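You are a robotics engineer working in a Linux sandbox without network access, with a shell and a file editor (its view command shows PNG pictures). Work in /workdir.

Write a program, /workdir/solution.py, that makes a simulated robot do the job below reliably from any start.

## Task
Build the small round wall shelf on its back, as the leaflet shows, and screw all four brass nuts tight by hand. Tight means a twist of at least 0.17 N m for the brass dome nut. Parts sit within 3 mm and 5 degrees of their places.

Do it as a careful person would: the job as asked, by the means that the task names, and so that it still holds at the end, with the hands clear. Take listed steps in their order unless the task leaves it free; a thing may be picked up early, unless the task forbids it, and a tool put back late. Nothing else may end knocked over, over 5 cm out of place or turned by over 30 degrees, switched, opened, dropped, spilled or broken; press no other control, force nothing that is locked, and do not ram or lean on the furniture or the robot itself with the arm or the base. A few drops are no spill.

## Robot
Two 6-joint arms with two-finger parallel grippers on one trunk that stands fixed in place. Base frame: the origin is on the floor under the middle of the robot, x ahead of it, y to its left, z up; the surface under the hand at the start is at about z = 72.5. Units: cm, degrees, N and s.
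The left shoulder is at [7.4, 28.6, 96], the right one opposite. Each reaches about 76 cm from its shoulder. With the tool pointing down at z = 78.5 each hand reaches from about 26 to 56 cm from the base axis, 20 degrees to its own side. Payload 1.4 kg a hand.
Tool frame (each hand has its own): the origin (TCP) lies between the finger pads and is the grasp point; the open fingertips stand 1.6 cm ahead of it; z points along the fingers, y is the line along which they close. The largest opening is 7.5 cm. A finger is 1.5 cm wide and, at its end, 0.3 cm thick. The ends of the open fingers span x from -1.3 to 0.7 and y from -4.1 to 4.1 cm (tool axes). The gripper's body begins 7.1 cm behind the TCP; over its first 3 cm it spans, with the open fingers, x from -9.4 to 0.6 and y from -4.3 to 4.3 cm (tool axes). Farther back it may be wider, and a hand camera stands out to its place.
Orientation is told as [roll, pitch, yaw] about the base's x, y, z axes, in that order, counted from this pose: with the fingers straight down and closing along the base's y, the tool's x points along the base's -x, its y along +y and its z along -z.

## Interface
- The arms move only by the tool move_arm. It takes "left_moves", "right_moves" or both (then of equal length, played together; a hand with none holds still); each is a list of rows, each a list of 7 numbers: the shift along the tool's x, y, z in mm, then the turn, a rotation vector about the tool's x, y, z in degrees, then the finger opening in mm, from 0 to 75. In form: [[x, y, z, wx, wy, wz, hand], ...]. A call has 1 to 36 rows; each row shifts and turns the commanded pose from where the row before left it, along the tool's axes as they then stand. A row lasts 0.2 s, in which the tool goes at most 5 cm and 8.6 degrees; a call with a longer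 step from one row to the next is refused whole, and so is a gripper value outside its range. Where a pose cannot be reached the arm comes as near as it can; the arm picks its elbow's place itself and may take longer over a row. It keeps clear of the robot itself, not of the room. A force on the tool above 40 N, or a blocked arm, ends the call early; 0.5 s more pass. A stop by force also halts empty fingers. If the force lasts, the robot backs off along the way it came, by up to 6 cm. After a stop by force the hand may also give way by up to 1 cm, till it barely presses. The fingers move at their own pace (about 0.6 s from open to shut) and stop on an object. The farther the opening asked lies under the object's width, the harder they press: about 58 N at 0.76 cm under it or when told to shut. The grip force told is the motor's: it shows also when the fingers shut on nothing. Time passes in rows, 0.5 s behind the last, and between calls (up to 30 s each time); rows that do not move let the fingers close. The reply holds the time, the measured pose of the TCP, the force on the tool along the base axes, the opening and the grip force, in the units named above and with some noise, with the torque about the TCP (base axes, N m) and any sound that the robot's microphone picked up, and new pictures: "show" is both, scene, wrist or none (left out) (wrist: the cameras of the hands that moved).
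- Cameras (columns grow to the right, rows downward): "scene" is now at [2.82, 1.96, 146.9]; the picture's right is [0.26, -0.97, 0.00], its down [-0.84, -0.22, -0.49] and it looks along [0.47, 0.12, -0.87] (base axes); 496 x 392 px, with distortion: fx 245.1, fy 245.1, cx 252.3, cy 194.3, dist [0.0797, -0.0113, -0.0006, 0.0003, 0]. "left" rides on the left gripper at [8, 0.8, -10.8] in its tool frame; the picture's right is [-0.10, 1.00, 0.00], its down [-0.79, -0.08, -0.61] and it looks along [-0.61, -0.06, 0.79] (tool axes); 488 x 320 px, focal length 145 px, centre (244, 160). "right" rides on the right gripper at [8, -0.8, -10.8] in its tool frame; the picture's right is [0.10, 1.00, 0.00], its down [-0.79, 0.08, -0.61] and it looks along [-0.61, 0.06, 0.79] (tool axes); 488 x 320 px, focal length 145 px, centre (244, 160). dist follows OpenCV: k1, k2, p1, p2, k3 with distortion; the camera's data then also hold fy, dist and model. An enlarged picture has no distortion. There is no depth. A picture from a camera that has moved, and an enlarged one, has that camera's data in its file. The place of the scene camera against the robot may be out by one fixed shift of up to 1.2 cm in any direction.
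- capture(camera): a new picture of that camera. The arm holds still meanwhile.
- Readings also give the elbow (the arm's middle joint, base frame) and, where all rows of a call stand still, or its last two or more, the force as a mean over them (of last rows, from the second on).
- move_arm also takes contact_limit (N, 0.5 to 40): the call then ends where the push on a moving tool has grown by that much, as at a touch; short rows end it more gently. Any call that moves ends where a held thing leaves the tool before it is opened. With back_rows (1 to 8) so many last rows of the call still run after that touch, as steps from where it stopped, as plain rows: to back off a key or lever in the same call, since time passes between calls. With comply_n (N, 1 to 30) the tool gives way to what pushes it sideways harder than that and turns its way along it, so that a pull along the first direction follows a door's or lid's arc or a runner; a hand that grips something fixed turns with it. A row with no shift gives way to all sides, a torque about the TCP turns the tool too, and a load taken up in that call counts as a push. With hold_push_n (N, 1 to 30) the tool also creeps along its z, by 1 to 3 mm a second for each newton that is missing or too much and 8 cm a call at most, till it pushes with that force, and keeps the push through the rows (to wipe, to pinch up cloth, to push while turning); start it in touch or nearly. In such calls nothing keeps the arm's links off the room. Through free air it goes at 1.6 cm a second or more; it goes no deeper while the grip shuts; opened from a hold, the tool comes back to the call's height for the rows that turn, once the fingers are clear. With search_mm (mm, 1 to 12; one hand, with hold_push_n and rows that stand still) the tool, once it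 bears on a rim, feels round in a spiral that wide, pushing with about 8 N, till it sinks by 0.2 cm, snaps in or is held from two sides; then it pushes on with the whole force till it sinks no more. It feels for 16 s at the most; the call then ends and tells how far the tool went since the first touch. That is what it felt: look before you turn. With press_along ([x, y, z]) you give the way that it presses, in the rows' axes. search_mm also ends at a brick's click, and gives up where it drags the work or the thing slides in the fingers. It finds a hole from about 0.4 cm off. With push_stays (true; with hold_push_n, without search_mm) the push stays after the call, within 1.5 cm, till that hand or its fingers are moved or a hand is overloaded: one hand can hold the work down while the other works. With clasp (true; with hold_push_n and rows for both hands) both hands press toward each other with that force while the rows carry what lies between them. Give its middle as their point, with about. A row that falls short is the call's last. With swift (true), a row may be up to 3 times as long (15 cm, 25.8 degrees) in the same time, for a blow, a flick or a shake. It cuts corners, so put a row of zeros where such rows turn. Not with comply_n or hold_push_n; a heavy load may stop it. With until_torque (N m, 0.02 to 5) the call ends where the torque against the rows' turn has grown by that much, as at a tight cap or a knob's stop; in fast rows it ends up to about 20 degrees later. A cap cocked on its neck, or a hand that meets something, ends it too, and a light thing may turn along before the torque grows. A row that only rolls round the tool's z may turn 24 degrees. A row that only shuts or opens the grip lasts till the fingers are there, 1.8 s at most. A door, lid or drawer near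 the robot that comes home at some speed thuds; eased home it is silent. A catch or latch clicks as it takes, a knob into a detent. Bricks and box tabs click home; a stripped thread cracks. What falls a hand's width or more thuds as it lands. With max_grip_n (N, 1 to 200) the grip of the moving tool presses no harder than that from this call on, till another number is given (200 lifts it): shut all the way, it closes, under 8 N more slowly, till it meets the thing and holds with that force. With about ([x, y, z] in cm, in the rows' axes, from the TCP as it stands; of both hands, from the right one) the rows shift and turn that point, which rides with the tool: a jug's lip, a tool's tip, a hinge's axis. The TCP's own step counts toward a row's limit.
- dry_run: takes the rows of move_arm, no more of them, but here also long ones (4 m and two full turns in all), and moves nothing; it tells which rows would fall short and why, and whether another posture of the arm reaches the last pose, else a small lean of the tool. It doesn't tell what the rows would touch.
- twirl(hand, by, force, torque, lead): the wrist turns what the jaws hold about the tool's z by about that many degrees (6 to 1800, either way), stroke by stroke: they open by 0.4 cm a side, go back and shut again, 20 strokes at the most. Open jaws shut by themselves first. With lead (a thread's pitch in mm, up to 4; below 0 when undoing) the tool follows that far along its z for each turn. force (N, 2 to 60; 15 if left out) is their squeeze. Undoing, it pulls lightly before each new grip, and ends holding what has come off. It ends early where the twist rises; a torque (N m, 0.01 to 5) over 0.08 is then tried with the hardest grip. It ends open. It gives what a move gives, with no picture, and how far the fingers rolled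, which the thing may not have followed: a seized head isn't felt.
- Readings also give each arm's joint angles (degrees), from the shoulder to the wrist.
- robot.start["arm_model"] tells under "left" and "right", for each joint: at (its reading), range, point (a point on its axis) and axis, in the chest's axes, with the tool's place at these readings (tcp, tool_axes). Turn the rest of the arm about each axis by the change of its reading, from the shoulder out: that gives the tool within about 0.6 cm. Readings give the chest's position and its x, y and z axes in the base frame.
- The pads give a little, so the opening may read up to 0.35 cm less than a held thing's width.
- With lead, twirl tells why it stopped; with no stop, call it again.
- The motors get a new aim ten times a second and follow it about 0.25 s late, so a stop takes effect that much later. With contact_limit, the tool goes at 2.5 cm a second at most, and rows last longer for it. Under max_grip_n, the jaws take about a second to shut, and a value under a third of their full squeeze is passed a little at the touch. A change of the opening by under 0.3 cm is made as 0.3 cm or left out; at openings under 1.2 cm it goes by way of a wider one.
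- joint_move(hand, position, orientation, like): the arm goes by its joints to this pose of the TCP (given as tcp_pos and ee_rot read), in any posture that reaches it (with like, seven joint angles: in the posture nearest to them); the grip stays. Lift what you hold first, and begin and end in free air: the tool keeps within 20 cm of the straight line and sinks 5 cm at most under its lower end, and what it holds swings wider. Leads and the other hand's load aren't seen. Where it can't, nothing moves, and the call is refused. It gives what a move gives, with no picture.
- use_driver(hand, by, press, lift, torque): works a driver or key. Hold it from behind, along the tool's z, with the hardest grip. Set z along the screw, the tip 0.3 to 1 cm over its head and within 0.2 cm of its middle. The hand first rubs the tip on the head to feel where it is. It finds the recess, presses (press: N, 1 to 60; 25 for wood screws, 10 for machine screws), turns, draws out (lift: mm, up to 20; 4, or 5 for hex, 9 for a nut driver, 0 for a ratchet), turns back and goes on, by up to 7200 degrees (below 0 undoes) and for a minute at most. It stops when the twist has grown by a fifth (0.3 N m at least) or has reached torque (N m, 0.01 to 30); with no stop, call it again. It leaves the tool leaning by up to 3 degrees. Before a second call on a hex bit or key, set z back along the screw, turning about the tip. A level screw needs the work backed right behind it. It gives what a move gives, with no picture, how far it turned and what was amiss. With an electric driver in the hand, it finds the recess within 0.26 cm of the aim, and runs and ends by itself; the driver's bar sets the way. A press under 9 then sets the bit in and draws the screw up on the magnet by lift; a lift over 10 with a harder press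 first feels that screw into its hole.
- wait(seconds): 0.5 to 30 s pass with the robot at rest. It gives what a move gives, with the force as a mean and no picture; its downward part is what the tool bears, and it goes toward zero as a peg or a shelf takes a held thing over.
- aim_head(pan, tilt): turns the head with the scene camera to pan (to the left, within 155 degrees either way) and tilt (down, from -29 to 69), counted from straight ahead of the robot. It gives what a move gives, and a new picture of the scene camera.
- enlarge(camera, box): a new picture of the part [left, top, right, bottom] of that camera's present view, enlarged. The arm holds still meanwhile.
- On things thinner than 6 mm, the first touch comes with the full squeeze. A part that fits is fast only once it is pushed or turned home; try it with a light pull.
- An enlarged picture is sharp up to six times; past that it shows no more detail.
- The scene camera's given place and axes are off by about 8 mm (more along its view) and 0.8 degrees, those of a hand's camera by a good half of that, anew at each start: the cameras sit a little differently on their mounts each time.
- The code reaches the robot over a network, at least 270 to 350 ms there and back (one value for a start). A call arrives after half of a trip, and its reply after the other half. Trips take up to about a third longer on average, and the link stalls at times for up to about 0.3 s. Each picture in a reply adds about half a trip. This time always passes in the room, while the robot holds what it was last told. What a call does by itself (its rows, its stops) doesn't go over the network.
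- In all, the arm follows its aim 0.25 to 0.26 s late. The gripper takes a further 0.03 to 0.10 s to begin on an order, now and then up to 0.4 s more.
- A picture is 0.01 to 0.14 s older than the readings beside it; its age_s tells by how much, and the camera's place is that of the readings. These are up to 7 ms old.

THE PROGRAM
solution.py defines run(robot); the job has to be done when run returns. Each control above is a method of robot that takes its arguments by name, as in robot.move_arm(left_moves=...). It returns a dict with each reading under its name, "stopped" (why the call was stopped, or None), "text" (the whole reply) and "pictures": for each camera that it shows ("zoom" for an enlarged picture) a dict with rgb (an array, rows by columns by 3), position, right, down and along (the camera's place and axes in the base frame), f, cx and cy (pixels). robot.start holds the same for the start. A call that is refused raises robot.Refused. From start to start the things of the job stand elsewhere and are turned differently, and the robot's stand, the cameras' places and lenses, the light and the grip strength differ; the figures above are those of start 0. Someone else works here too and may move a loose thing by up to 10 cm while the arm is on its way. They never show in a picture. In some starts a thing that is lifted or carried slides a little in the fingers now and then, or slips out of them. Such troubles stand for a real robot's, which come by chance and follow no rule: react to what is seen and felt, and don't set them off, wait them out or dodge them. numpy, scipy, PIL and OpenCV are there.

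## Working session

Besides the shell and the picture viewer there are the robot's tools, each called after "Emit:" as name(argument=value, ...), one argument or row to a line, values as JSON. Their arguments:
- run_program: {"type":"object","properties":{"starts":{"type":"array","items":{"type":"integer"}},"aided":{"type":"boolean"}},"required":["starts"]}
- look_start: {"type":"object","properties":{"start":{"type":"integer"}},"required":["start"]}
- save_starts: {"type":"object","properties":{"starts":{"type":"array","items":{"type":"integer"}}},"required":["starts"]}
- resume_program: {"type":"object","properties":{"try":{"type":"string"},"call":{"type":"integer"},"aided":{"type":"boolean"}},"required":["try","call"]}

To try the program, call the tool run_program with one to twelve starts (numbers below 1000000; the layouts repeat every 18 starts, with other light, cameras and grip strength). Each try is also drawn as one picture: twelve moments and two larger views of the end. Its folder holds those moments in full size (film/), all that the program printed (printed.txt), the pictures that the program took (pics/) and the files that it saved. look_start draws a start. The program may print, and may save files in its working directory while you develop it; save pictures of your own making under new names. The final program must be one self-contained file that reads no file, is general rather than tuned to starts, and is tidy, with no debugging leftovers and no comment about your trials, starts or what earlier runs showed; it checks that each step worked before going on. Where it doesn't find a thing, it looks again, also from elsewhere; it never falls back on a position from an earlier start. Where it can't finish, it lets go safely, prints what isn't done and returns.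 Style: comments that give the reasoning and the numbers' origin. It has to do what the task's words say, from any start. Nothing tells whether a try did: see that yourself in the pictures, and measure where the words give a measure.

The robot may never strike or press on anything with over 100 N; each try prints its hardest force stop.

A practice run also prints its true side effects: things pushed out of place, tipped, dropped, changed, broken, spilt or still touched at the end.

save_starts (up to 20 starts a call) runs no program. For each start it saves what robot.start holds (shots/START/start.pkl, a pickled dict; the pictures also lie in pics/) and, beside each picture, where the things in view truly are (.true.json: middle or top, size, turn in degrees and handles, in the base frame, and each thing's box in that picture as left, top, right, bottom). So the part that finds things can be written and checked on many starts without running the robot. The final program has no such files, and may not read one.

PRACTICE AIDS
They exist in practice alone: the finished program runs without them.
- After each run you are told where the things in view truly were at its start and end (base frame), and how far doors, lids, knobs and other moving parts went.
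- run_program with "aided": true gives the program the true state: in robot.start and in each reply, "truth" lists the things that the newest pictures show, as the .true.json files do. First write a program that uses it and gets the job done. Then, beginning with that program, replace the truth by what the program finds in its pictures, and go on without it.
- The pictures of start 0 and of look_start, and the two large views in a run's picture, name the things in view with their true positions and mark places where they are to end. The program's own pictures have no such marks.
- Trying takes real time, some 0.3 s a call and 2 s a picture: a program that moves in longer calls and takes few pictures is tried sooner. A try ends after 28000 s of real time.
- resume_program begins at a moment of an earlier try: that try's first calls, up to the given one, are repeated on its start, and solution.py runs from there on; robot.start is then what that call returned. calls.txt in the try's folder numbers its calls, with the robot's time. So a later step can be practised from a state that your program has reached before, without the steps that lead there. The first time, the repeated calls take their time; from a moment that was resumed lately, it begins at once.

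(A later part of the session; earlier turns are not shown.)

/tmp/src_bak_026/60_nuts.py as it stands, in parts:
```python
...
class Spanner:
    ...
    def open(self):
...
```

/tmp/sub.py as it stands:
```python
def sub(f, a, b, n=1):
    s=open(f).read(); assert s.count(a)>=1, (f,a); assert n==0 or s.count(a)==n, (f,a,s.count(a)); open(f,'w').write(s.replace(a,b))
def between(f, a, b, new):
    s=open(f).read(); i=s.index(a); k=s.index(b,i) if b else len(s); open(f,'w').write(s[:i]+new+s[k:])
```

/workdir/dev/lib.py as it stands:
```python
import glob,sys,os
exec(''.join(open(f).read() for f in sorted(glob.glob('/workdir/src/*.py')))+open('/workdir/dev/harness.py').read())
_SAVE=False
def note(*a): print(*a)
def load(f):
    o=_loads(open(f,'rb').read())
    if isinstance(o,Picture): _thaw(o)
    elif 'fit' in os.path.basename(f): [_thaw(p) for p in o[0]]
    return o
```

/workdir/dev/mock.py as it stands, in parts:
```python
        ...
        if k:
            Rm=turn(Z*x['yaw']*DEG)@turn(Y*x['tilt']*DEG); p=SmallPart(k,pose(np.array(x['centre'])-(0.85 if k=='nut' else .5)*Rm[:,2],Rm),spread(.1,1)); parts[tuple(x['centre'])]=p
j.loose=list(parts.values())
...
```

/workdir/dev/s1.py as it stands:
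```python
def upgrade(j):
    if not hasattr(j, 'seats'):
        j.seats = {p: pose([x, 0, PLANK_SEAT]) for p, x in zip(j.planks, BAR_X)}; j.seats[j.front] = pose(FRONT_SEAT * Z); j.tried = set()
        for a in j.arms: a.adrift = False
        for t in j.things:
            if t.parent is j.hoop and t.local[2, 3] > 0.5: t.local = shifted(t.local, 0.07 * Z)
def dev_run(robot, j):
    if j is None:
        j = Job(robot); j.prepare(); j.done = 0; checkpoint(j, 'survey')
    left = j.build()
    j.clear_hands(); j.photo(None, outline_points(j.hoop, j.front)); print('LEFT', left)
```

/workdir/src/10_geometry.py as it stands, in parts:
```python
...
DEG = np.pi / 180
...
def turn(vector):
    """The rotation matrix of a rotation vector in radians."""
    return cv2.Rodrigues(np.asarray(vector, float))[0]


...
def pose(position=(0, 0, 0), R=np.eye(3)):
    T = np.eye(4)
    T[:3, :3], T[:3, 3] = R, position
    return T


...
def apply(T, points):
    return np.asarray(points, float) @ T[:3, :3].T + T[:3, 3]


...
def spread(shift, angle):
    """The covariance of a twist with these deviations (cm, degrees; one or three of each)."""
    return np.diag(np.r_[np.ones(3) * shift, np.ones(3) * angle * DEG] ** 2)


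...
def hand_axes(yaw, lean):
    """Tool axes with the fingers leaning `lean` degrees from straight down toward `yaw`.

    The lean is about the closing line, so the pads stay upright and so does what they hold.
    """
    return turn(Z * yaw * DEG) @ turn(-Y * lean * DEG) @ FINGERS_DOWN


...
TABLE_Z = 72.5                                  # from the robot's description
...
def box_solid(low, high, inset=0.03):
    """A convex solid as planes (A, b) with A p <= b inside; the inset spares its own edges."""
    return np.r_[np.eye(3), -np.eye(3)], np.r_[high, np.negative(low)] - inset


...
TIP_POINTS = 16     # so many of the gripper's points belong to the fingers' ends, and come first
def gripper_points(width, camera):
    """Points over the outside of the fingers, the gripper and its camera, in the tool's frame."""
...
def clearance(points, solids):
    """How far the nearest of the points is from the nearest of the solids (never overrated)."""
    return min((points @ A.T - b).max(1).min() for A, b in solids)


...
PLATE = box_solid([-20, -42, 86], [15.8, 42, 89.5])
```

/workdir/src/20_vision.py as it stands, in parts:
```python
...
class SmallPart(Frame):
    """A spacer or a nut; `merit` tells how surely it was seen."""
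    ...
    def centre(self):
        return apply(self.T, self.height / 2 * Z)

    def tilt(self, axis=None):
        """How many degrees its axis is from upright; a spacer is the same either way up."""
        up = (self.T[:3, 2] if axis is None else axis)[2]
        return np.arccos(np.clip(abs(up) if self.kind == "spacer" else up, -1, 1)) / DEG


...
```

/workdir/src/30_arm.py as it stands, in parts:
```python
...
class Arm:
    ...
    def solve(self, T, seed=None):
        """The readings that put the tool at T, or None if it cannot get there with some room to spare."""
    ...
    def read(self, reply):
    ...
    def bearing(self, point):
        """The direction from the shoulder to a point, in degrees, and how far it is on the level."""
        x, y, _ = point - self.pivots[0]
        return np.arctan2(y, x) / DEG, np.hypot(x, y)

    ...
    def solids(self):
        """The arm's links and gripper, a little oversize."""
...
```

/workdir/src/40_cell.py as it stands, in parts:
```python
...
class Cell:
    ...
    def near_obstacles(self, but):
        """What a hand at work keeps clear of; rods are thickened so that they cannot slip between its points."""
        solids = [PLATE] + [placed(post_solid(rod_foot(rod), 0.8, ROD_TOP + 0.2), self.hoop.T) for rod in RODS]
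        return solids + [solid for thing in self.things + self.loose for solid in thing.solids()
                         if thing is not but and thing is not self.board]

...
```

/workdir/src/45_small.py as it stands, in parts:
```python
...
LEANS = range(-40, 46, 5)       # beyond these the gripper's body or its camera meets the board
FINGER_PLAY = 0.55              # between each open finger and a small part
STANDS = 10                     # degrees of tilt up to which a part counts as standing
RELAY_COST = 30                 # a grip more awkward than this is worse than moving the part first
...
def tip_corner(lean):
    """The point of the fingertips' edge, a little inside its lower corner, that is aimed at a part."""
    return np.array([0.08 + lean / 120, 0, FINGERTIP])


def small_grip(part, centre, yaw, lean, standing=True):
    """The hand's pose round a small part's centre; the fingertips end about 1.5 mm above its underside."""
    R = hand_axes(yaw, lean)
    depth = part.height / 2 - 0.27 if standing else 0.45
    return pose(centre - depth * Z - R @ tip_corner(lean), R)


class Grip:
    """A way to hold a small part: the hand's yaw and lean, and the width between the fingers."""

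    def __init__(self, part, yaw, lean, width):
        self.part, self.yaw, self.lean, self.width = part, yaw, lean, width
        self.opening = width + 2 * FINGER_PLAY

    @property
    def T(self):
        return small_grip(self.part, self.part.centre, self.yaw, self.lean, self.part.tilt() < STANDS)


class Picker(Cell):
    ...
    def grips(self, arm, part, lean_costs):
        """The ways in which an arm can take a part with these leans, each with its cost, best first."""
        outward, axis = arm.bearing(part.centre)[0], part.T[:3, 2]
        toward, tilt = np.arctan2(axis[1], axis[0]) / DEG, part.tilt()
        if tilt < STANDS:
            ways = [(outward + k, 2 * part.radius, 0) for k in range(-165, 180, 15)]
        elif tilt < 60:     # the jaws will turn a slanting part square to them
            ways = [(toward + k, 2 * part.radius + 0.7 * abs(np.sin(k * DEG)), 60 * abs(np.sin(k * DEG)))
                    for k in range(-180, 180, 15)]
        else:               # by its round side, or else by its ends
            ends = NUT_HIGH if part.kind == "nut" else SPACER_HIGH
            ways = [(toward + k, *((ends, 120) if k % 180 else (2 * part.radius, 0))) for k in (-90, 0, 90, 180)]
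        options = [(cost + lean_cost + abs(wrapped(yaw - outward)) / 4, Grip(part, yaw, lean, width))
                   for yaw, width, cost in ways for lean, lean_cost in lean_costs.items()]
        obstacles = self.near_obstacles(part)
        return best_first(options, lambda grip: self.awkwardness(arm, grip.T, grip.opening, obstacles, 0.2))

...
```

```bash
cd /workdir && cat src/20_vision.py
```

```text
# ---------------------------------------------------------------- seeing

class Frame:
    """A pose that pictures can improve, and the shape that sits there, if any.

    It rides on `parent`; `cov` is the covariance of its twist along the parent's axes.
    """

    def __init__(self, local, cov=None, parent=None, shape=None):
        self.local, self.cov, self.parent, self.shape = local, cov, parent, shape

    @property
    def T(self):
        return self.local if self.parent is None else self.parent.T @ self.local

    def solids(self):
        return [placed(solid, self.T) for solid in self.shape.solids]

    def rides_on(self, frame):
        return self is frame or (self.parent is not None and self.parent.rides_on(frame))

    def attach(self, parent, cov):
        """From now on it rides on another frame (or none), from where it is."""
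        T = self.T
        self.local, self.cov, self.parent = T if parent is None else inverse(parent.T) @ T, cov, parent


class SmallPart(Frame):
    """A spacer or a nut; `merit` tells how surely it was seen."""

    def __init__(self, kind, T, cov=None, merit=1.0):
        super().__init__(T, cov, shape=SMALL[kind][0])
        self.kind, self.merit, (self.radius, self.height) = kind, merit, SMALL[kind][1:]

    @property
    def centre(self):
        return apply(self.T, self.height / 2 * Z)

    def tilt(self, axis=None):
        """How many degrees its axis is from upright; a spacer is the same either way up."""
        up = (self.T[:3, 2] if axis is None else axis)[2]
        return np.arccos(np.clip(abs(up) if self.kind == "spacer" else up, -1, 1)) / DEG


def camera_pose(data):
    axes = np.array([data["right"], data["down"], data["along"]], float).T
    return pose(data["position"], Rotation.from_matrix(axes).as_matrix())


class Picture:
    """An undistorted picture; `blockers` are the robot's parts that hide things in it."""

    def __init__(self, data, camera, blockers=()):
        self.image = data["rgb"].astype(np.float32)
        self.size = np.array(self.image.shape[1::-1])
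        self.f, self.centre = data["f"], np.array([data["cx"], data["cy"]]) - 0.5
        self.camera, self.blockers, self.only = camera, list(blockers), None

    @property
    def T(self):
        return self.camera.T

    def project(self, points):
        p = apply(inverse(self.T), points)
        return self.f * p[..., :2] / np.maximum(p[..., 2:], 1e-3) + self.centre

    def slope(self, points):
        """How each point's pixel moves when the point does: 2 x 3 a point."""
        R = self.T[:3, :3]
        p = apply(inverse(self.T), points)
        return self.f / p[:, 2, None, None] * (R.T[:2] - (p[:, :2] / p[:, 2:])[:, :, None] * R[:, 2])

    def on_level(self, pixel, z):
        """The point at height z that shows at this pixel."""
        ray = self.T[:3, :3] @ np.r_[(np.asarray(pixel) - self.centre) / self.f, 1.0]
        return self.T[:3, 3] + ray * (z - self.T[2, 3]) / ray[2]

    def covers(self, points):
        pixels = self.project(points)
        return ((pixels > 0) & (pixels < self.size - 1)).all(-1)

    def hides(self, points, things):
        """Which points lie behind the robot or behind one of these things."""
        solids = self.blockers + [solid for thing in things for solid in thing.solids()]
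        return hidden(self.T[:3, 3], points, solids, [thing.T for thing in things if thing.shape.ring])

    def sample(self, pixels, image=None):
        pixels = np.asarray(pixels, np.float32)
        return cv2.remap(self.image if image is None else image, pixels[..., 0], pixels[..., 1],
                         cv2.INTER_LINEAR, borderMode=cv2.BORDER_REPLICATE)

    def edge_field(self, blur):
        """Edge strength by direction (as a doubled angle), less its wider mean so that grain counts little."""
        smooth = cv2.GaussianBlur(self.image, (0, 0), 0.8)
        gx, gy = cv2.Sobel(smooth, -1, 1, 0) / 8, cv2.Sobel(smooth, -1, 0, 1) / 8
        xx, xy, yy = (gx * gx).mean(2), (gx * gy).mean(2), (gy * gy).mean(2)
        strength = np.sqrt(xx + yy) + 1e-3
        field = np.dstack([xx - yy, 2 * xy]) / (strength * (strength + 8))[..., None]
        return cv2.GaussianBlur(field, (0, 0), blur) - 0.6 * cv2.GaussianBlur(field, (0, 0), 3 * blur + 2)

    def nearest_edges(self, pixels, normals, reach):
        """For each point, how far along its normal the likeliest edge lies, and how strong it is."""
        steps = np.arange(-reach - 3, reach + 3.01, 0.5)
        line = pixels[:, None] + steps[:, None] * normals[:, None]
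        beside = normals[:, None, ::-1] * [1, -1]
        profile = sum(self.sample(line + k * beside) for k in (-1, 0, 1)) / 3
        taps = np.arange(-5, 6) * 0.5
        kernel = taps * np.exp(-taps ** 2)
        slope = cv2.filter2D(profile, -1, (kernel / (kernel @ taps))[None].astype(np.float32))
        strength, steps = np.sqrt((slope[:, 5:-5] ** 2).mean(2)), steps[6:-6]
        left, middle, right = strength[:, :-2], strength[:, 1:-1], strength[:, 2:]
        peaks = (middle >= left) & (middle > right) & (middle > 2.5)
        merit = peaks * np.sqrt(middle) * np.exp(-2 * (steps / reach) ** 2)
        best = np.arange(len(pixels)), merit.argmax(1)
        a, b, c = left[best], middle[best], right[best]
        return steps[best[1]] + 0.25 * (a - c) / np.minimum(a - 2 * b + c, -1e-6), b * peaks[best]


def hidden(eye, points, solids, rings):
    """Which points a solid or a hoop's ring hides from the eye."""
    rays, out = points - eye, np.zeros(len(points), bool)
    for A, b in solids:
        speed = rays @ A.T
        with np.errstate(divide="ignore", invalid="ignore"):
            meets = (b - A @ eye) / speed
        out |= np.where(speed < 0, meets, 0).max(1).clip(0) < np.where(speed >= 0, meets, 1).min(1).clip(max=1)
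    for T in rings:
        start, rays = apply(inverse(T), eye), (points - eye) @ T[:3, :3]
        for z in (0.1, HOOP_THICK - 0.1):
            share = (z - start[2]) / np.where(abs(rays[:, 2]) < 1e-6, 1e-6, rays[:, 2])
            radius = np.linalg.norm(start[:2] + share[:, None] * rays[:, :2], axis=1)
            out |= (share > 0) & (share < 0.998) & (radius > RING_INNER + 0.02) & (radius < RING_OUTER - 0.02)
    return out


class Outline:
    """The edge points of one body that one picture should show."""

    def __init__(self, picture, body, others):
        self.picture, self.body = picture, body
        eye = apply(inverse(body.T), picture.T[:3, 3])
        edges = body.shape.edges_from(eye)
        points = apply(body.T, edges[:, 0])
        depth = apply(inverse(picture.T), points)[:, 2].clip(1e-3)
        pixels = picture.project(points)
        view = unit(eye - edges[:, 0])
        facing = np.einsum("nfk,nk->nf", unit(edges[:, 2:]), view)
        widths = np.einsum("nfk,nk->nf", edges[:, 2:], view) * (picture.f / depth)[:, None]
        # Edges under 4 px apart run together; points closer than 3 px tell nothing new.
        weight = np.where(widths > 0.7, widths / 4, 1).min(1).clip(0.15, 1) ** 2 * (widths.max(1) / 3).clip(0, 1)
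        spaced = np.arange(len(edges)) * 0.618 % 1 < SAMPLE * picture.f / depth / 3
        keep = np.flatnonzero(spaced & (facing.max(1) > 0.1) & (depth > 2)
                              & (pixels > 4).all(1) & (pixels < picture.size - 5).all(1))
        keep = keep[~picture.hides(points[keep], others)]
        self.edges, self.weight = edges[keep], weight[keep]

    def place(self):
        """The points in the base frame, their pixels and the edge's normal in the picture."""
        points = apply(self.body.T, self.edges[:, 0])
        along = np.einsum("nij,nj->ni", self.picture.slope(points), self.edges[:, 1] @ self.body.T[:3, :3].T)
        return points, self.picture.project(points), unit(along)[:, ::-1] * [1, -1]

    def jacobian(self, points, free):
        """How the pixels move with the twists of the free frames."""
        slope = self.picture.slope(points)
        J = np.zeros((len(points), 2, 6 * len(free)))
        for k, frame in enumerate(free):
            sign = self.body.rides_on(frame) - self.picture.camera.rides_on(frame)
            if sign:
                axes = sign * (np.eye(3) if frame.parent is None else frame.parent.T[:3, :3])
                lever = (points - frame.T[:3, 3])[:, None]
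                J[:, :, 6 * k:6 * k + 6] = np.concatenate([slope @ axes, np.cross(lever, slope) @ axes], 2)
        return J


def outlines(pictures, bodies, others=()):
    found = [Outline(picture, body, [*bodies, *others]) for picture in pictures for body in bodies
             if picture.only in (None, body)]
    return [outline for outline in found if len(outline.edges) > 2]


def joint_covariance(frames):
    cov = np.zeros((6 * len(frames),) * 2)
    for k, frame in enumerate(frames):
        cov[6 * k:6 * k + 6, 6 * k:6 * k + 6] = frame.cov
    return cov


def coarse_fit(pictures, bodies, free, others):
    """Draws poses from the frames' uncertainty and closes in on those that lie best on edges."""
    seen = outlines(pictures, bodies, others)
    if not seen:
        return
    stride = 1 + sum(len(o.edges) for o in seen) // 600
    views = []
    for picture in pictures:
        parts = []
        for outline in (o for o in seen if o.picture is picture):
            points, pixels, n = (a[::stride] for a in outline.place())
            direction = np.stack([n[:, 0] ** 2 - n[:, 1] ** 2, 2 * n[:, 0] * n[:, 1]], 1)
            parts.append((pixels, outline.jacobian(points, free), direction))
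        if parts:
            views.append((picture, *map(np.concatenate, zip(*parts))))
    random = np.random.default_rng(0)
    mean, cov = np.zeros(6 * len(free)), joint_covariance(free)
    prior = np.linalg.inv(cov)
    for _ in range(9):
        twists = mean + random.standard_normal((900, len(mean))) @ np.linalg.cholesky(cov).T
        score, widest = 0, 0
        for picture, pixels, J, direction in views:
            moves = (twists @ J.reshape(-1, len(mean)).T).reshape(len(twists), -1, 2)
            scatter = moves.std(0).mean()
            widest = max(widest, scatter)
            field = picture.edge_field(np.clip(scatter / 4, 1.0, 5.0))
            score = score + np.einsum("cnk,nk->c", picture.sample(pixels + moves, field), direction)
        score -= 0.01 * np.ptp(score) * np.einsum("ci,ij,cj->c", twists, prior, twists) / 2
        best = twists[np.argsort(-score)[:30]]
        mean, cov = best[:10].mean(0), 0.7 * np.cov(best.T) + 0.12 * cov
        if widest < 1.5:
            break
    for k, frame in enumerate(free):
        frame.local = twisted(frame.local, mean[6 * k:6 * k + 6])


def fit(pictures, bodies, free, others=(), coarse=True):
    """Moves the free frames till the bodies' edges lie on the pictures' edges.

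    `others` only hide things. Returns for each body the share of its edge points
    that found an edge within a pixel, and how many points there were.
    """
    starts, prior = [frame.local for frame in free], np.linalg.inv(joint_covariance(free))
    if coarse and free:
        coarse_fit(pictures, bodies, free, others)
    information, seen = prior, []
    for number, reach in enumerate((5, 3.5, 2.5, 2, 2) if free else (2,)):
        if number in (0, 2):
            seen = outlines(pictures, bodies, others)
        for outline in seen:
            _, pixels, normals = outline.place()
            offset, outline.strength = outline.picture.nearest_edges(pixels, normals, reach)
            outline.found = pixels + offset[:, None] * normals
        for _ in range(3 if free else 0):
            information = prior.copy()
            pull = prior @ np.concatenate([twist_between(f.local, T) for f, T in zip(free, starts)])
            for outline in seen:
                points, pixels, normals = outline.place()
                J = np.einsum("ni,nij->nj", normals, outline.jacobian(points, free))
                miss = ((outline.found - pixels) * normals).sum(1)
                # Neighbouring points err alike, so each counts as if it were 1.4 px uncertain.
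                weight = 0.5 * outline.weight * (outline.strength / 15).clip(0, 1)
                weight /= 1 + (miss / (0.25 * reach)) ** 2
                information += J.T @ (J * weight[:, None])
                pull += J.T @ (miss * weight)
            step = np.linalg.solve(information, pull)
            for k, frame in enumerate(free):
                frame.local = twisted(frame.local, step[6 * k:6 * k + 6])
    cov = np.linalg.inv(information)
    for k, frame in enumerate(free):
        frame.cov = cov[6 * k:6 * k + 6, 6 * k:6 * k + 6]
    hits = {body: [] for body in bodies}
    for outline in seen:
        _, pixels, normals = outline.place()
        miss = ((outline.found - pixels) * normals).sum(1)
        hits[outline.body].extend((abs(miss) < 1) & (outline.strength > 3.5))
    return {body: (np.mean(hit) if hit else 0.0, len(hit)) for body, hit in hits.items()}


def support(result, bodies):
    """The share of the edge points of these bodies that a fit found."""
    return sum(result[b][0] * result[b][1] for b in bodies) / max(sum(result[b][1] for b in bodies), 1)


def search_level(picture, shape, z, centre, half, yaws, count=1):
    """The best poses of a shape standing at height z within `half` (x, y) of a centre."""
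    field = picture.edge_field(max(1.0, 0.4 * picture.f / np.linalg.norm(picture.T[:3, 3] - np.r_[centre, z])))
    grid = np.stack(np.meshgrid(np.arange(-half[0], half[0], 0.7), np.arange(-half[1], half[1], 0.7), [0]), -1)
    grid, found = grid.reshape(-1, 3), []
    for yaw in yaws:
        body = Frame(upright(np.r_[centre, z], yaw), shape=shape)
        outline = Outline(picture, body, [body])
        if len(outline.edges) < 10:
            continue
        points, _, n = (a[::1 + len(outline.edges) // 130] for a in outline.place())
        direction = np.stack([n[:, 0] ** 2 - n[:, 1] ** 2, 2 * n[:, 0] * n[:, 1]], 1)
        pixels = picture.project(points + grid[:, None])
        inside = ((pixels > 0) & (pixels < picture.size - 1)).all(2)
        score = (np.einsum("cnk,nk->cn", picture.sample(pixels, field), direction) * inside).mean(1)
        found += [(score[k], shifted(body.T, grid[k])) for k in np.argsort(-score)[:60]]
    best = []
    for _, T in sorted(found, key=lambda item: -item[0]):
        if all(np.linalg.norm(T[:3, 3] - other[:3, 3]) > 4 for other in best):
            best.append(T)
    return best[:count]


def colour_spots(picture, board, things):
    """White and brass-coloured patches of a small part's size on and round the board.

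    The picture is laid flat as if seen from above; the grey board gives the white balance.
    Returns (merit, kind, point), best first.
    """
    cell, (half_x, half_y) = 0.15, np.add(BOARD_HALF, 12)
    grid = np.stack(np.meshgrid(np.arange(-half_x, half_x, cell), np.arange(-half_y, half_y, cell), [0.8]), -1)[:, :, 0]
    points = apply(board, grid)
    inside = picture.covers(points) & (unit(picture.T[:3, 3] - points)[..., 2] > 0.4)
    on_board = inside & (abs(grid[..., :2]) < BOARD_HALF).all(2)
    if not on_board.any():
        return []
    top = picture.sample(picture.project(points).clip(-1, 1000))
    plain = top[on_board & (np.ptp(top, axis=2) < 0.3 * top.max(2))]
    if len(plain) > 100:
        top *= np.median(plain.mean(1, keepdims=True) / plain.clip(1), 0)
    light = top.min(2)
    ground = cv2.medianBlur(light.clip(0, 255).astype(np.uint8), 41)
    red, green, blue = np.moveaxis(top, 2, 0)
    warmth = (red - blue) / (red + blue + 10)
    masks = {"spacer": (light > np.minimum(1.35 * ground + 15, 0.5 * ground + 115)) & (abs(warmth) < 0.1),
             "nut": (warmth > 0.15) & (green < red) & (green > 0.35 * red + 0.65 * blue)}
    offsets = np.hypot(*np.mgrid[-20:21, -20:21]) * cell
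    rays = np.exp(1j * np.arange(16) * np.pi / 8)[:, None] * np.arange(1, 2.6, 0.1) / cell
    spots = []
    for kind, mask in masks.items():
        mask &= inside
        mask[mask] = ~(picture.hides(points[mask], things) | picture.hides(points[mask] - 0.7 * Z, things))
        radius, mask = SMALL[kind][1], mask.astype(np.float32)
        disc, rim = offsets < radius, abs(offsets - radius - 1.1) < 0.35
        merit = cv2.filter2D(mask, -1, disc / disc.sum() - 1.5 * rim / rim.sum())
        signal = light if kind == "spacer" else mask
        middle = cv2.filter2D(signal, -1, disc / disc.sum())
        for _ in range(12):
            best = np.unravel_index(merit.argmax(), merit.shape)
            if merit[best] < 0.45:
                break
            # A part stands out on all sides; glare beside a shadow, or a stripe, does not.
            around = picture.sample(np.dstack([best[1] + radius * rays.real, best[0] + radius * rays.imag]), signal)
            if around.min(1).max() < 0.85 * middle[best]:
                spots.append((merit[best], kind, points[best]))
            cv2.circle(merit, best[::-1], int(1.7 * radius / cell), 0, -1)
    # A nut's highlights are white too.
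    nuts = [point for _, kind, point in spots if kind == "nut"]
    spots = [spot for spot in spots if spot[1] == "nut" or all(np.linalg.norm(spot[2] - nut) > 1.4 for nut in nuts)]
    return sorted(spots, key=lambda spot: -spot[0])


def view_box(data, T, points, margin):
    """The box of a camera's plain picture that holds these points with a margin (cm) round them."""
    p = apply(inverse(T), points)
    p[:, 2] = p[:, 2].clip(2)
    flat = p[:, :2] / p[:, 2:]
    k = data.get("dist", (0, 0))
    radius = (flat ** 2).sum(1, keepdims=True).clip(max=3)
    pixels = data["f"] * flat * (1 + k[0] * radius + k[1] * radius ** 2) + [data["cx"], data["cy"]]
    size = np.array(data["rgb"].shape[1::-1], float)
    pad = margin * data["f"] / p[:, 2:]
    low, high = (pixels - pad).min(0).clip(0, size), (pixels + pad).max(0).clip(0, size)
    half = size / 2 * np.clip(((high - low) / size).max(), 1 / 6, 1)    # sharp up to six times
    middle = np.clip((low + high) / 2, half, size - half)
    return [int(round(v)) for v in (*(middle - half), *(middle + half))]
```

```bash
cd /workdir && python3 - <<'E'
from PIL import Image
a=Image.open('shots/16/pics/000_left.png').crop((70,35,160,110)).resize((540,450),Image.BICUBIC)
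b=Image.open('shots/16/pics/000_right.png').crop((215,0,305,75)).resize((540,450),Image.BICUBIC)
m=Image.new('RGB',(1080,450)); m.paste(a,(0,0)); m.paste(b,(540,0)); m.save('dev/m.png')
E
grep -E "loose" runs/026_start34/notes.txt runs/023_start16/notes.txt| cut -c1-220 | tail -8; ls runs/026_start34/*.png runs/026_start34/*.jpg | head -5
```

```text
runs/026_start34/notes.txt:[190 286s 356] loose s0.82(22.1,-16.9) n0.94(45.4,-24.4) s0.81(45.2,-16.7) n0.95(31.9,-25.9) n0.95(38.9,-25.9) s0.82(35.8,-19.4)
runs/026_start34/notes.txt:[192 295s 363] loose n0.94(38.8,-25.7) s0.81(35.8,-19.4) n0.49(32.0,-25.7) s0.82(22.1,-16.9) n0.94(45.4,-24.4) s0.81(45.2,-16.7)
runs/026_start34/notes.txt:[334 468s 670] loose s0.82(22.1,-16.9) n0.94(38.8,-25.7) n0.49(32.0,-25.7) n0.94(45.4,-24.4) s0.81(45.2,-16.7)
runs/026_start34/notes.txt:[338 491s 683] loose s0.65(45.5,-17.0) s0.82(22.1,-16.9) n0.94(38.8,-25.7) n0.49(32.0,-25.7)
runs/026_start34/notes.txt:[386 554s 760] loose n0.95(32.0,-26.0) n0.95(45.4,-24.5) n0.94(38.9,-25.9) s0.82(22.1,-16.9)
runs/026_start34/notes.txt:[388 564s 765] loose s0.81(22.0,-16.9) n0.66(16.7,-21.0) n0.95(32.0,-26.0) n0.95(45.4,-24.5) n0.94(38.9,-25.9)
runs/023_start16/notes.txt:[317 510s 116] loose n0.94(45.3,-24.4) n0.92(31.7,-25.5) n0.92(38.7,-25.6) n0.69(16.8,-20.3)
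runs/023_start16/notes.txt:[320 522s 122] loose n0.89(45.2,-24.2) n0.92(31.7,-25.5) n0.92(38.7,-25.6) n0.69(16.8,-20.3)
runs/026_start34/film.png
runs/026_start34/fit0006_001.jpg
runs/026_start34/fit0012_002.jpg
runs/026_start34/fit0015_003.jpg
runs/026_start34/fit0015_004.jpg
```

View /workdir/dev/m.png

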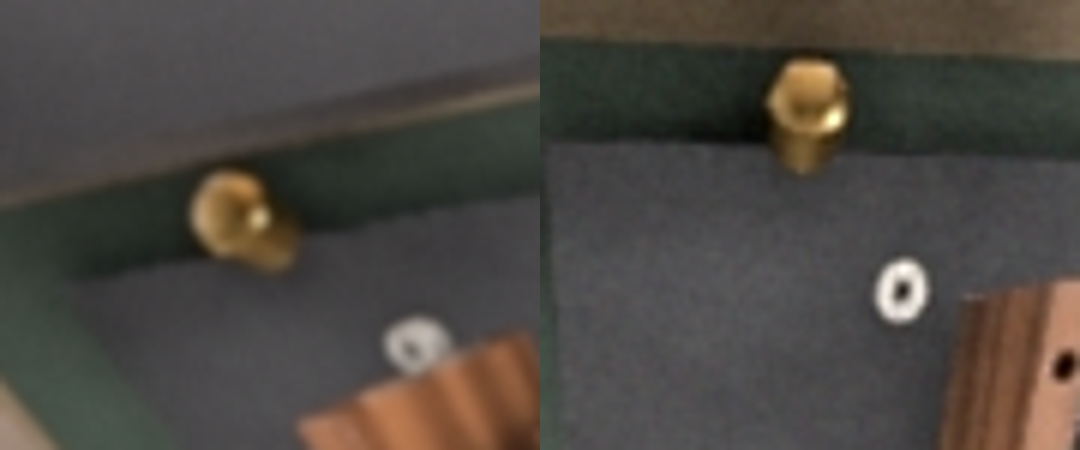

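```bash
cd /workdir && cat > dev/t_tilt.py <<'E'
exec(open('/workdir/dev/lib.py').read())
import time
j,_=load(sorted(glob.glob('/workdir/runs/026_start34/ck*.pkl'))[-1])
exec(open('/workdir/dev/s1.py').read()); upgrade(j)
print(j.board.T[:3,3], [a.side for a in j.arms], [p.T[:3,3] for p in j.planks])
j.loose=[]
for toward in (180,165,195):
  R=turn(Z*toward*DEG)@turn(Y*38*DEG)
  p=SmallPart('nut',pose(np.array([17.7,-20.3,73.9])-0.85*R[:,2],R),spread(.1,1))
  for arm in j.arms:
    t=time.time(); out=[]
    for lean in LEANS:
        for c,g in itertools.islice(j.grips(arm,p,{lean:0}),3): out.append((round(c),lean,round(g.yaw)))
    print(toward,arm.side,sorted(out)[:16],'%.1fs'%(time.time()-t))
E
python3 dev/t_tilt.py
```

```text
[35.19 17.82 73.4 ] ['left', 'right'] [array([40.29, 13.82, 74.35]), array([28.29, 13.86, 74.37])]
180 left [] 0.4s
180 right [] 0.4s
165 left [] 0.4s
165 right [] 0.4s
195 left [] 0.4s
195 right [] 0.4s
```

```bash
cd /workdir && cat > dev/t_tilt2.py <<'E'
exec(open('/workdir/dev/lib.py').read())
import time
j,_=load(sorted(glob.glob('/workdir/runs/026_start34/ck*.pkl'))[-1])
exec(open('/workdir/dev/s1.py').read()); upgrade(j)
j.loose=[]
R=turn(Z*180*DEG)@turn(Y*38*DEG)
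p=SmallPart('nut',pose(np.array([17.7,-20.3,73.9])-0.85*R[:,2],R),spread(.1,1))
ob=j.near_obstacles(p)
for arm in j.arms:
  print(arm.side,arm.bearing(p.centre),arm.pivots[0],arm.limits.T)
  for yaw in range(-180,180,15):
    out=[]
    for lean in range(-40,46,10):
        g=Grip(p,yaw,lean,2.48+0.7*abs(np.sin(yaw*DEG)))
        T=g.T
        points = apply(T, gripper_points(g.opening, arm.camera.local)); tips, rest = np.split(points, [TIP_POINTS])
        floors = [box_solid([-200, -200, 0], [200, 200, TABLE_Z]), *j.board.solids()]
        r=[clearance(tips, ob), 15 * clearance(tips, floors),0.4 * clearance(rest, ob), 0.7 * clearance(rest, floors),min(0.5 * clearance(points + lift * Z, [PLATE]) for lift in (0, 3, 6, 9))]
        k=int(np.argmin(r)); q=arm.solve(T)
        out.append('%s%5.1f%s'%('TtRfP'[k],r[k],' -- ' if q is None else '%4.0f'%q[2]))
    print('%4d'%yaw,'|'.join(out))
E
python3 dev/t_tilt2.py
```

```text
left (np.float64(-76.75267186321085), np.float64(51.67507659622832)) [ 6.   30.   91.92] [[-148.  -88.    2.  -88.    2. -118.]
 [ 173.  118.  175.   88.  178.  118.]]
-180 P -0.9  53|P -0.9  56|P -0.9  57|P -0.8  56|t -1.5  53|P -0.7  46|P -0.8  34|P -0.6 -- |R  0.1 -- 
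-165 P -0.9 -- |P -0.9 -- |P -0.9 -- |P -0.8  38|t -1.5  44|t -2.7  46|t -3.3  46|t -3.5  42|t -3.3  34
-150 t -3.4 -- |t -3.6 -- |t -3.4 -- |t -2.7 -- |t -1.5  30|t -2.7  45|t -3.3  54|t -3.5  59|t -3.3  63
-135 t -3.4 -- |t -3.6 -- |t -3.4 -- |t -2.7 -- |t -1.5 -- |t -2.7  45|t -3.3  60|t -3.5  71|t -3.3  79
-120 t -3.4 -- |t -3.6 -- |t -3.4 -- |t -2.7 -- |t -1.5 -- |t -2.7  44|t -3.3  65|t -3.5  80|t -3.3  91
-105 t -3.4 -- |t -3.6 -- |t -3.4 -- |t -2.7 -- |t -1.5 -- |t -2.7  44|t -3.3  68|t -3.5  85|t -3.3  98
 -90 t -3.4 -- |t -3.6 -- |t -3.4 -- |t -2.7 -- |t -1.5 -- |t -2.7  43|t -3.3  70|t -3.5  88|t -3.3 102
 -75 t -3.4 -- |t -3.6 -- |t -3.4 -- |t -2.7 -- |t -1.5 -- |t -2.7  43|t -3.3  71|t -3.5  89|t -3.3 103
 -60 t -3.4 -- |t -3.6 -- |t -3.4 -- |t -2.7 -- |t -1.5 -- |t -2.7  43|t -3.3  70|t -3.5  88|t -3.3 101
 -45 t -3.4 -- |t -3.6 -- |t -3.4 -- |t -2.7 -- |t -1.5 -- |t -2.7  43|t -3.3  68|t -3.5  84|t -3.3  97
 -30 t -3.4 -- |t -3.6 -- |t -3.4 -- |t -2.7 -- |t -1.5 -- |t -2.7  43|t -3.3  64|t -3.5  78|t -3.3  88
 -15 t -3.4 -- |t -3.6 -- |t -3.4 -- |t -2.7 -- |t -1.5 -- |P -0.9  44|P -0.8  59|P -0.9  69|P -0.8  76
   0 t -1.1 -- |P -0.2 -- |P -0.7 -- |P -0.8 -- |t -1.5  31|P -0.9  44|P -0.8  52|P -0.9  56|P -0.7  58
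  15 t -3.4 -- |t -3.6 -- |t -3.4  32|t -2.7  40|t -1.5  44|P -0.9  45|P -0.8  43|P -0.9  37|P -0.8 -- 
  30 t -3.4  58|t -3.6  60|t -3.4  60|t -2.7  58|t -1.5  53|t -2.7  45|t -3.3  30|t -3.5 -- |t -3.3 -- 
  45 t -3.4  85|t -3.6  82|t -3.4  77|t -2.7 -- |t -1.5 -- |t -2.7 -- |t -3.3 -- |t -3.5 -- |t -3.3 -- 
  60 t -3.4 -- |t -3.6 -- |t -3.4 -- |t -2.7 -- |t -1.5 -- |t -2.7 -- |t -3.3 -- |t -3.5 -- |t -3.3 -- 
  75 t -3.4 -- |t -3.6 -- |t -3.4 -- |t -2.7 -- |t -1.5 -- |t -2.7 -- |t -3.3 -- |t -3.5 -- |t -3.3 -- 
  90 t -3.4 -- |t -3.6 -- |t -3.4 -- |t -2.7 -- |t -1.5 -- |t -2.7 -- |t -3.3 -- |t -3.5 -- |t -3.3 -- 
 105 t -3.4 -- |t -3.6 -- |t -3.4 -- |t -2.7 -- |t -1.5 -- |t -2.7 -- |t -3.3 -- |t -3.5 -- |t -3.3 -- 
 120 t -3.4 -- |t -3.6 -- |t -3.4 -- |t -2.7 -- |t -1.5 -- |t -2.7 -- |t -3.3 -- |t -3.5 -- |t -3.3 -- 
 135 t -3.4 -- |t -3.6 -- |t -3.4 -- |t -2.7 -- |t -1.5 -- |t -2.7 -- |t -3.3 -- |t -3.5 -- |t -3.3 -- 
 150 t -3.4 -- |t -3.6 -- |t -3.4 -- |t -2.7 -- |t -1.5 -- |t -2.7 -- |t -3.3 -- |t -3.5 -- |t -3.3 -- 
 165 P -0.9  81|P -0.9  79|P -0.9  75|P -0.8  69|t -1.5  60|t -2.7 -- |t -3.3 -- |t -3.5 -- |t -3.3 -- 
right (np.float64(39.32247969084938), np.float64(15.307303525639782)) [  6.   -30.    91.92] [[-148.  -88.    2.  -88.    2. -118.]
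 [ 173.  118.  175.   88.  178.  118.]]
-180 P -0.9 165|P -0.9 171|P -0.9 -- |P -0.8 -- |t -1.5 -- |P -0.7 -- |P -0.8 -- |P -0.6 -- |R  0.1 -- 
-165 P -0.9 -- |P -0.9 -- |P -0.9 -- |P -0.8 -- |t -1.5 -- |t -2.7 -- |t -3.3 -- |t -3.5 -- |t -3.3 -- 
-150 t -3.4 -- |t -3.6 -- |t -3.4 -- |t -2.7 -- |t -1.5 -- |t -2.7 -- |t -3.3 -- |t -3.5 -- |t -3.3 -- 
-135 t -3.4 -- |t -3.6 -- |t -3.4 -- |t -2.7 -- |t -1.5 -- |t -2.7 -- |t -3.3 -- |t -3.5 -- |t -3.3 -- 
-120 t -3.4 -- |t -3.6 -- |t -3.4 -- |t -2.7 -- |t -1.5 -- |t -2.7 -- |t -3.3 -- |t -3.5 -- |t -3.3 -- 
-105 t -3.4 -- |t -3.6 -- |t -3.4 -- |t -2.7 -- |t -1.5 -- |t -2.7 -- |t -3.3 -- |t -3.5 -- |t -3.3 -- 
 -90 t -3.4 164|t -3.6 170|t -3.4 -- |t -2.7 -- |t -1.5 169|t -2.7 -- |t -3.3 -- |t -3.5 -- |t -3.3 -- 
 -75 t -3.4 155|t -3.6 161|t -3.4 166|t -2.7 168|t -1.5 167|t -2.7 163|t -3.3 -- |t -3.5 -- |t -3.3 -- 
 -60 t -3.4 146|t -3.6 153|t -3.4 159|t -2.7 163|t -1.5 164|t -2.7 163|t -3.3 160|t -3.5 -- |t -3.3 -- 
 -45 t -3.4 138|t -3.6 146|t -3.4 152|t -2.7 158|t -1.5 162|t -2.7 163|t -3.3 162|t -3.5 159|t -3.3 -- 
 -30 t -3.4 131|t -3.6 139|t -3.4 147|t -2.7 154|t -1.5 159|t -2.7 163|t -3.3 165|t -3.5 164|t -3.3 160
 -15 t -3.4 125|t -3.6 133|t -3.4 142|t -2.7 150|t -1.5 157|P -0.8 163|P -0.8 167|P -0.8 169|P -0.8 168
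   0 t -1.1 120|P -0.2 129|P -0.7 138|P -0.8 147|t -1.5 155|P -0.8 163|P -0.8 170|P -0.8 -- |P -0.8 -- 
  15 t -3.4 116|t -3.6 126|t -3.4 135|t -2.7 145|t -1.5 -- |P -0.8 -- |P -0.8 171|P -0.8 -- |P -0.8 -- 
  30 t -3.4 114|t -3.6 123|t -3.4 133|t -2.7 143|t -1.5 -- |t -2.7 -- |t -3.3 -- |t -3.5 -- |t -3.3 -- 
  45 t -3.4 113|t -3.6 123|t -3.4 133|t -2.7 143|t -1.5 -- |t -2.7 -- |t -3.3 -- |t -3.5 -- |t -3.3 -- 
  60 t -3.4 114|t -3.6 124|t -3.4 133|t -2.7 143|t -1.5 153|t -2.7 163|t -3.3 -- |t -3.5 -- |t -3.3 -- 
  75 t -3.4 116|t -3.6 126|t -3.4 135|t -2.7 145|t -1.5 154|t -2.7 163|t -3.3 171|t -3.5 -- |t -3.3 -- 
  90 t -3.4 120|t -3.6 129|t -3.4 138|t -2.7 147|t -1.5 155|t -2.7 163|t -3.3 169|t -3.5 -- |t -3.3 -- 
 105 t -3.4 125|t -3.6 134|t -3.4 142|t -2.7 150|t -1.5 157|t -2.7 163|t -3.3 167|t -3.5 169|t -3.3 167
 120 t -3.4 132|t -3.6 140|t -3.4 147|t -2.7 154|t -1.5 159|t -2.7 163|t -3.3 164|t -3.5 163|t -3.3 -- 
 135 t -3.4 139|t -3.6 146|t -3.4 153|t -2.7 158|t -1.5 162|t -2.7 163|t -3.3 162|t -3.5 -- |t -3.3 -- 
 150 t -3.4 147|t -3.6 154|t -3.4 160|t -2.7 163|t -1.5 164|t -2.7 163|t -3.3 -- |t -3.5 -- |t -3.3 -- 
 165 P -0.9 156|P -0.9 162|P -0.9 167|P -0.8 168|t -1.5 167|t -2.7 -- |t -3.3 -- |t -3.5 -- |t -3.3 -- 
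```

```bash
cd /workdir && python3 - <<'E'
exec(open('/tmp/sub.py').read())
f='src/45_small.py'
between(f,'def small_grip(','class Grip:','''def small_grip(part, centre, yaw, lean, tilt=0.0):
    """The hand's pose round a small part's centre.

    The fingertips end about 1.5 mm above a standing part's underside, and well past the middle of a
    lying one. A part aslant rests on some edge, so there they go only just past its middle.
    """
    R = hand_axes(yaw, lean)
    depth = part.height / 2 - 0.27 if tilt < STANDS else 0.2 if tilt < LIES else 0.45
    return pose(centre - depth * Z - R @ tip_corner(lean), R)


''')
sub(f,'self.lean, self.part.tilt() < STANDS)','self.lean, self.part.tilt())')
sub(f,'STANDS = 10                     # degrees of tilt up to which a part counts as standing','STANDS, LIES = 10, 60           # degrees of tilt up to which a part stands, and from which it lies on its side')
sub(f,'elif tilt < 60:     #','elif tilt < LIES:   #')
sub('dev/mock.py',"Rm=turn(Z*x['yaw']*DEG)@","Rm=turn(Z*(180 if 20<x['tilt']<60 else x['yaw'])*DEG)@")
E
python3 dev/t_tilt.py; python3 dev/t_tilt2.py | sed -n '/right/,$p' | grep -E '^ +(-15|0|15) '
```

```text
[35.19 17.82 73.4 ] ['left', 'right'] [array([40.29, 13.82, 74.35]), array([28.29, 13.86, 74.37])]
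180 left [] 0.4s
180 right [(57, -40, 345), (76, -40, 330), (97, -40, 315)] 0.5s
165 left [] 0.4s
165 right [(42, -40, -15), (61, -40, 330), (84, -40, 315)] 0.5s
195 left [] 0.4s
195 right [(72, -40, -15), (88, -40, -30), (106, -40, -45)] 0.5s
 -15 t  0.3 125|P -0.3 134|P -0.8 142|P -0.9 150|P -0.8 157|P -0.7 163|P -0.8 167|P -0.8 169|P -0.9 168
   0 R  0.0 120|P -0.2 129|P -0.8 138|P -0.9 147|P -0.8 155|P -0.7 163|P -0.7 169|P -0.8 -- |P -0.9 -- 
  15 R -0.1 116|P -0.2 126|P -0.8 135|P -0.9 144|P -0.8 -- |P -0.7 -- |P -0.8 -- |P -0.8 -- |P -0.9 -- 
```

```bash
cd /workdir && TO=300 python3 -u dev/mock.py 026_start34 > /tmp/m34.txt 2>&1; cut -c1-200 /tmp/m34.txt | tail -60
```

```text
   grip 32 0 [ 0.  -2.   7.8] [ 0.    0.57 -0.82] [ 39.85   8.7  140.95  -1.31 112.11  30.46]
   grip 32 0 [ 0.  -2.   7.8] [ 0.    0.57 -0.82] [ 39.85   8.7  140.95  -1.31 112.11  30.46]
   grip is [ 0.  0.  0. -0.  0. -0.]
the long plank 2s
   grip 7 0 [0.  0.  7.8] [ 0.    0.42 -0.91] [ 43.1   22.85 117.41  17.52 107.38  36.37]
   grip 7 0 [0.  0.  7.8] [ 0.    0.42 -0.91] [ 43.1   22.85 117.41  17.52 107.38  36.37]
   grip is [ 0.  0.  0. -0.  0. -0.]
the short plank 2s
   stances right (0, -1) {10: (9, 44, 180), 15: (2, 44, 180), 20: (0, 44, 180), 25: (2, 44, 165), 30: (5, 44, 165), 35: (8, 44, 150), 40: (10, 44, 150), 45: (12, 44, 150)}
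   direct right yaw 20 lean 20 cost 0
the far right spacer 6s
   stances right (1, -1) {0: (10, 57, 180), 5: (8, 57, 180), 10: (5, 57, 180), 15: (2, 57, 180), 20: (0, 57, 180), 25: (2, 57, 105), 30: (5, 57, 90), 35: (8, 57, 90), 40: (10, 57, 90), 45: (12, 57, 90
   direct right yaw 15 lean 20 cost 0
the near right spacer 8s
   stances left (0, 1) {0: (10, -8, 180), 5: (8, -8, 180), 10: (5, -8, 180), 15: (2, -8, 180), 20: (0, -8, 180), 25: (2, -8, 180), 30: (5, -8, 180), 35: (8, -8, 180), 40: (10, -8, 180)}
   direct left yaw -52 lean 35 cost 11
the far left spacer 10s
   stances right (1, 1) {30: (17, 67, 45), 35: (8, 67, 45), 40: (10, 67, 45), 45: (12, 67, 45)}
   direct right yaw 114 lean 45 cost 49
the near left spacer 13s
   grip 6 0 [ 5.   -0.28  1.18] [-0.    0.17 -0.98] [ -17.01   37.21  112.38   27.82  100.61 -104.95]
   grip 6 0 [ 5.   -0.28  1.18] [-0.    0.17 -0.98] [ -17.01   37.21  112.38   27.82  100.61 -104.95]
   grip is [-0.   -0.01 -0.   -0.01  0.   -0.  ]
   PRESS left [-7.    6.2   0.82] [ 0.31 -0.14 -0.94]
   PRESS left [-7.    3.11  0.82] [ 0.29 -0.17 -0.94]
the front hoop 19s
   stances right (0, -1) {10: (21, 44, 180), 15: (15, 44, 180), 20: (12, 44, 180), 25: (16, 44, 165), 30: (18, 44, 165), 35: (22, 44, 150), 40: (25, 44, 150), 45: (27, 44, 150)}
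   direct right yaw 8 lean 20 cost 0
the far right nut 23s
   stances right (1, -1) {0: (22, 57, 180), 5: (20, 57, 180), 10: (17, 57, 180), 15: (15, 57, 180), 20: (12, 57, 180), 25: (15, 57, 180), 30: (17, 57, 180)}
   direct right yaw 8 lean 20 cost 0
the near right nut 26s
   stances left (0, 1) {0: (22, -8, 180), 5: (20, -8, 180), 10: (17, -8, 180), 15: (15, -8, 180), 20: (12, -8, 180), 25: (15, -8, 180), 30: (17, -8, 180), 35: (20, -8, 180), 40: (22, -8, 180)}
   direct left yaw -65 lean 35 cost 13
the far left nut 30s
   stances left (1, 1) {0: (22, -17, 180), 5: (20, -17, 180), 10: (17, -17, 180), 15: (15, -17, 180), 20: (12, -17, 180), 25: (19, -17, 180), 30: (26, -17, 180)}
   relay right yaw 345 lean -40 cost 252 to [ 35.11 -11.78  73.4 ] [-0.29 -0.18 -0.94]
   direct left yaw -40 lean 15 cost 7
the near left nut 44s
the check of the far left nut 44s
the check of the near right nut 44s
the check of the far right nut 44s
LEFT [] least camera room 99
```

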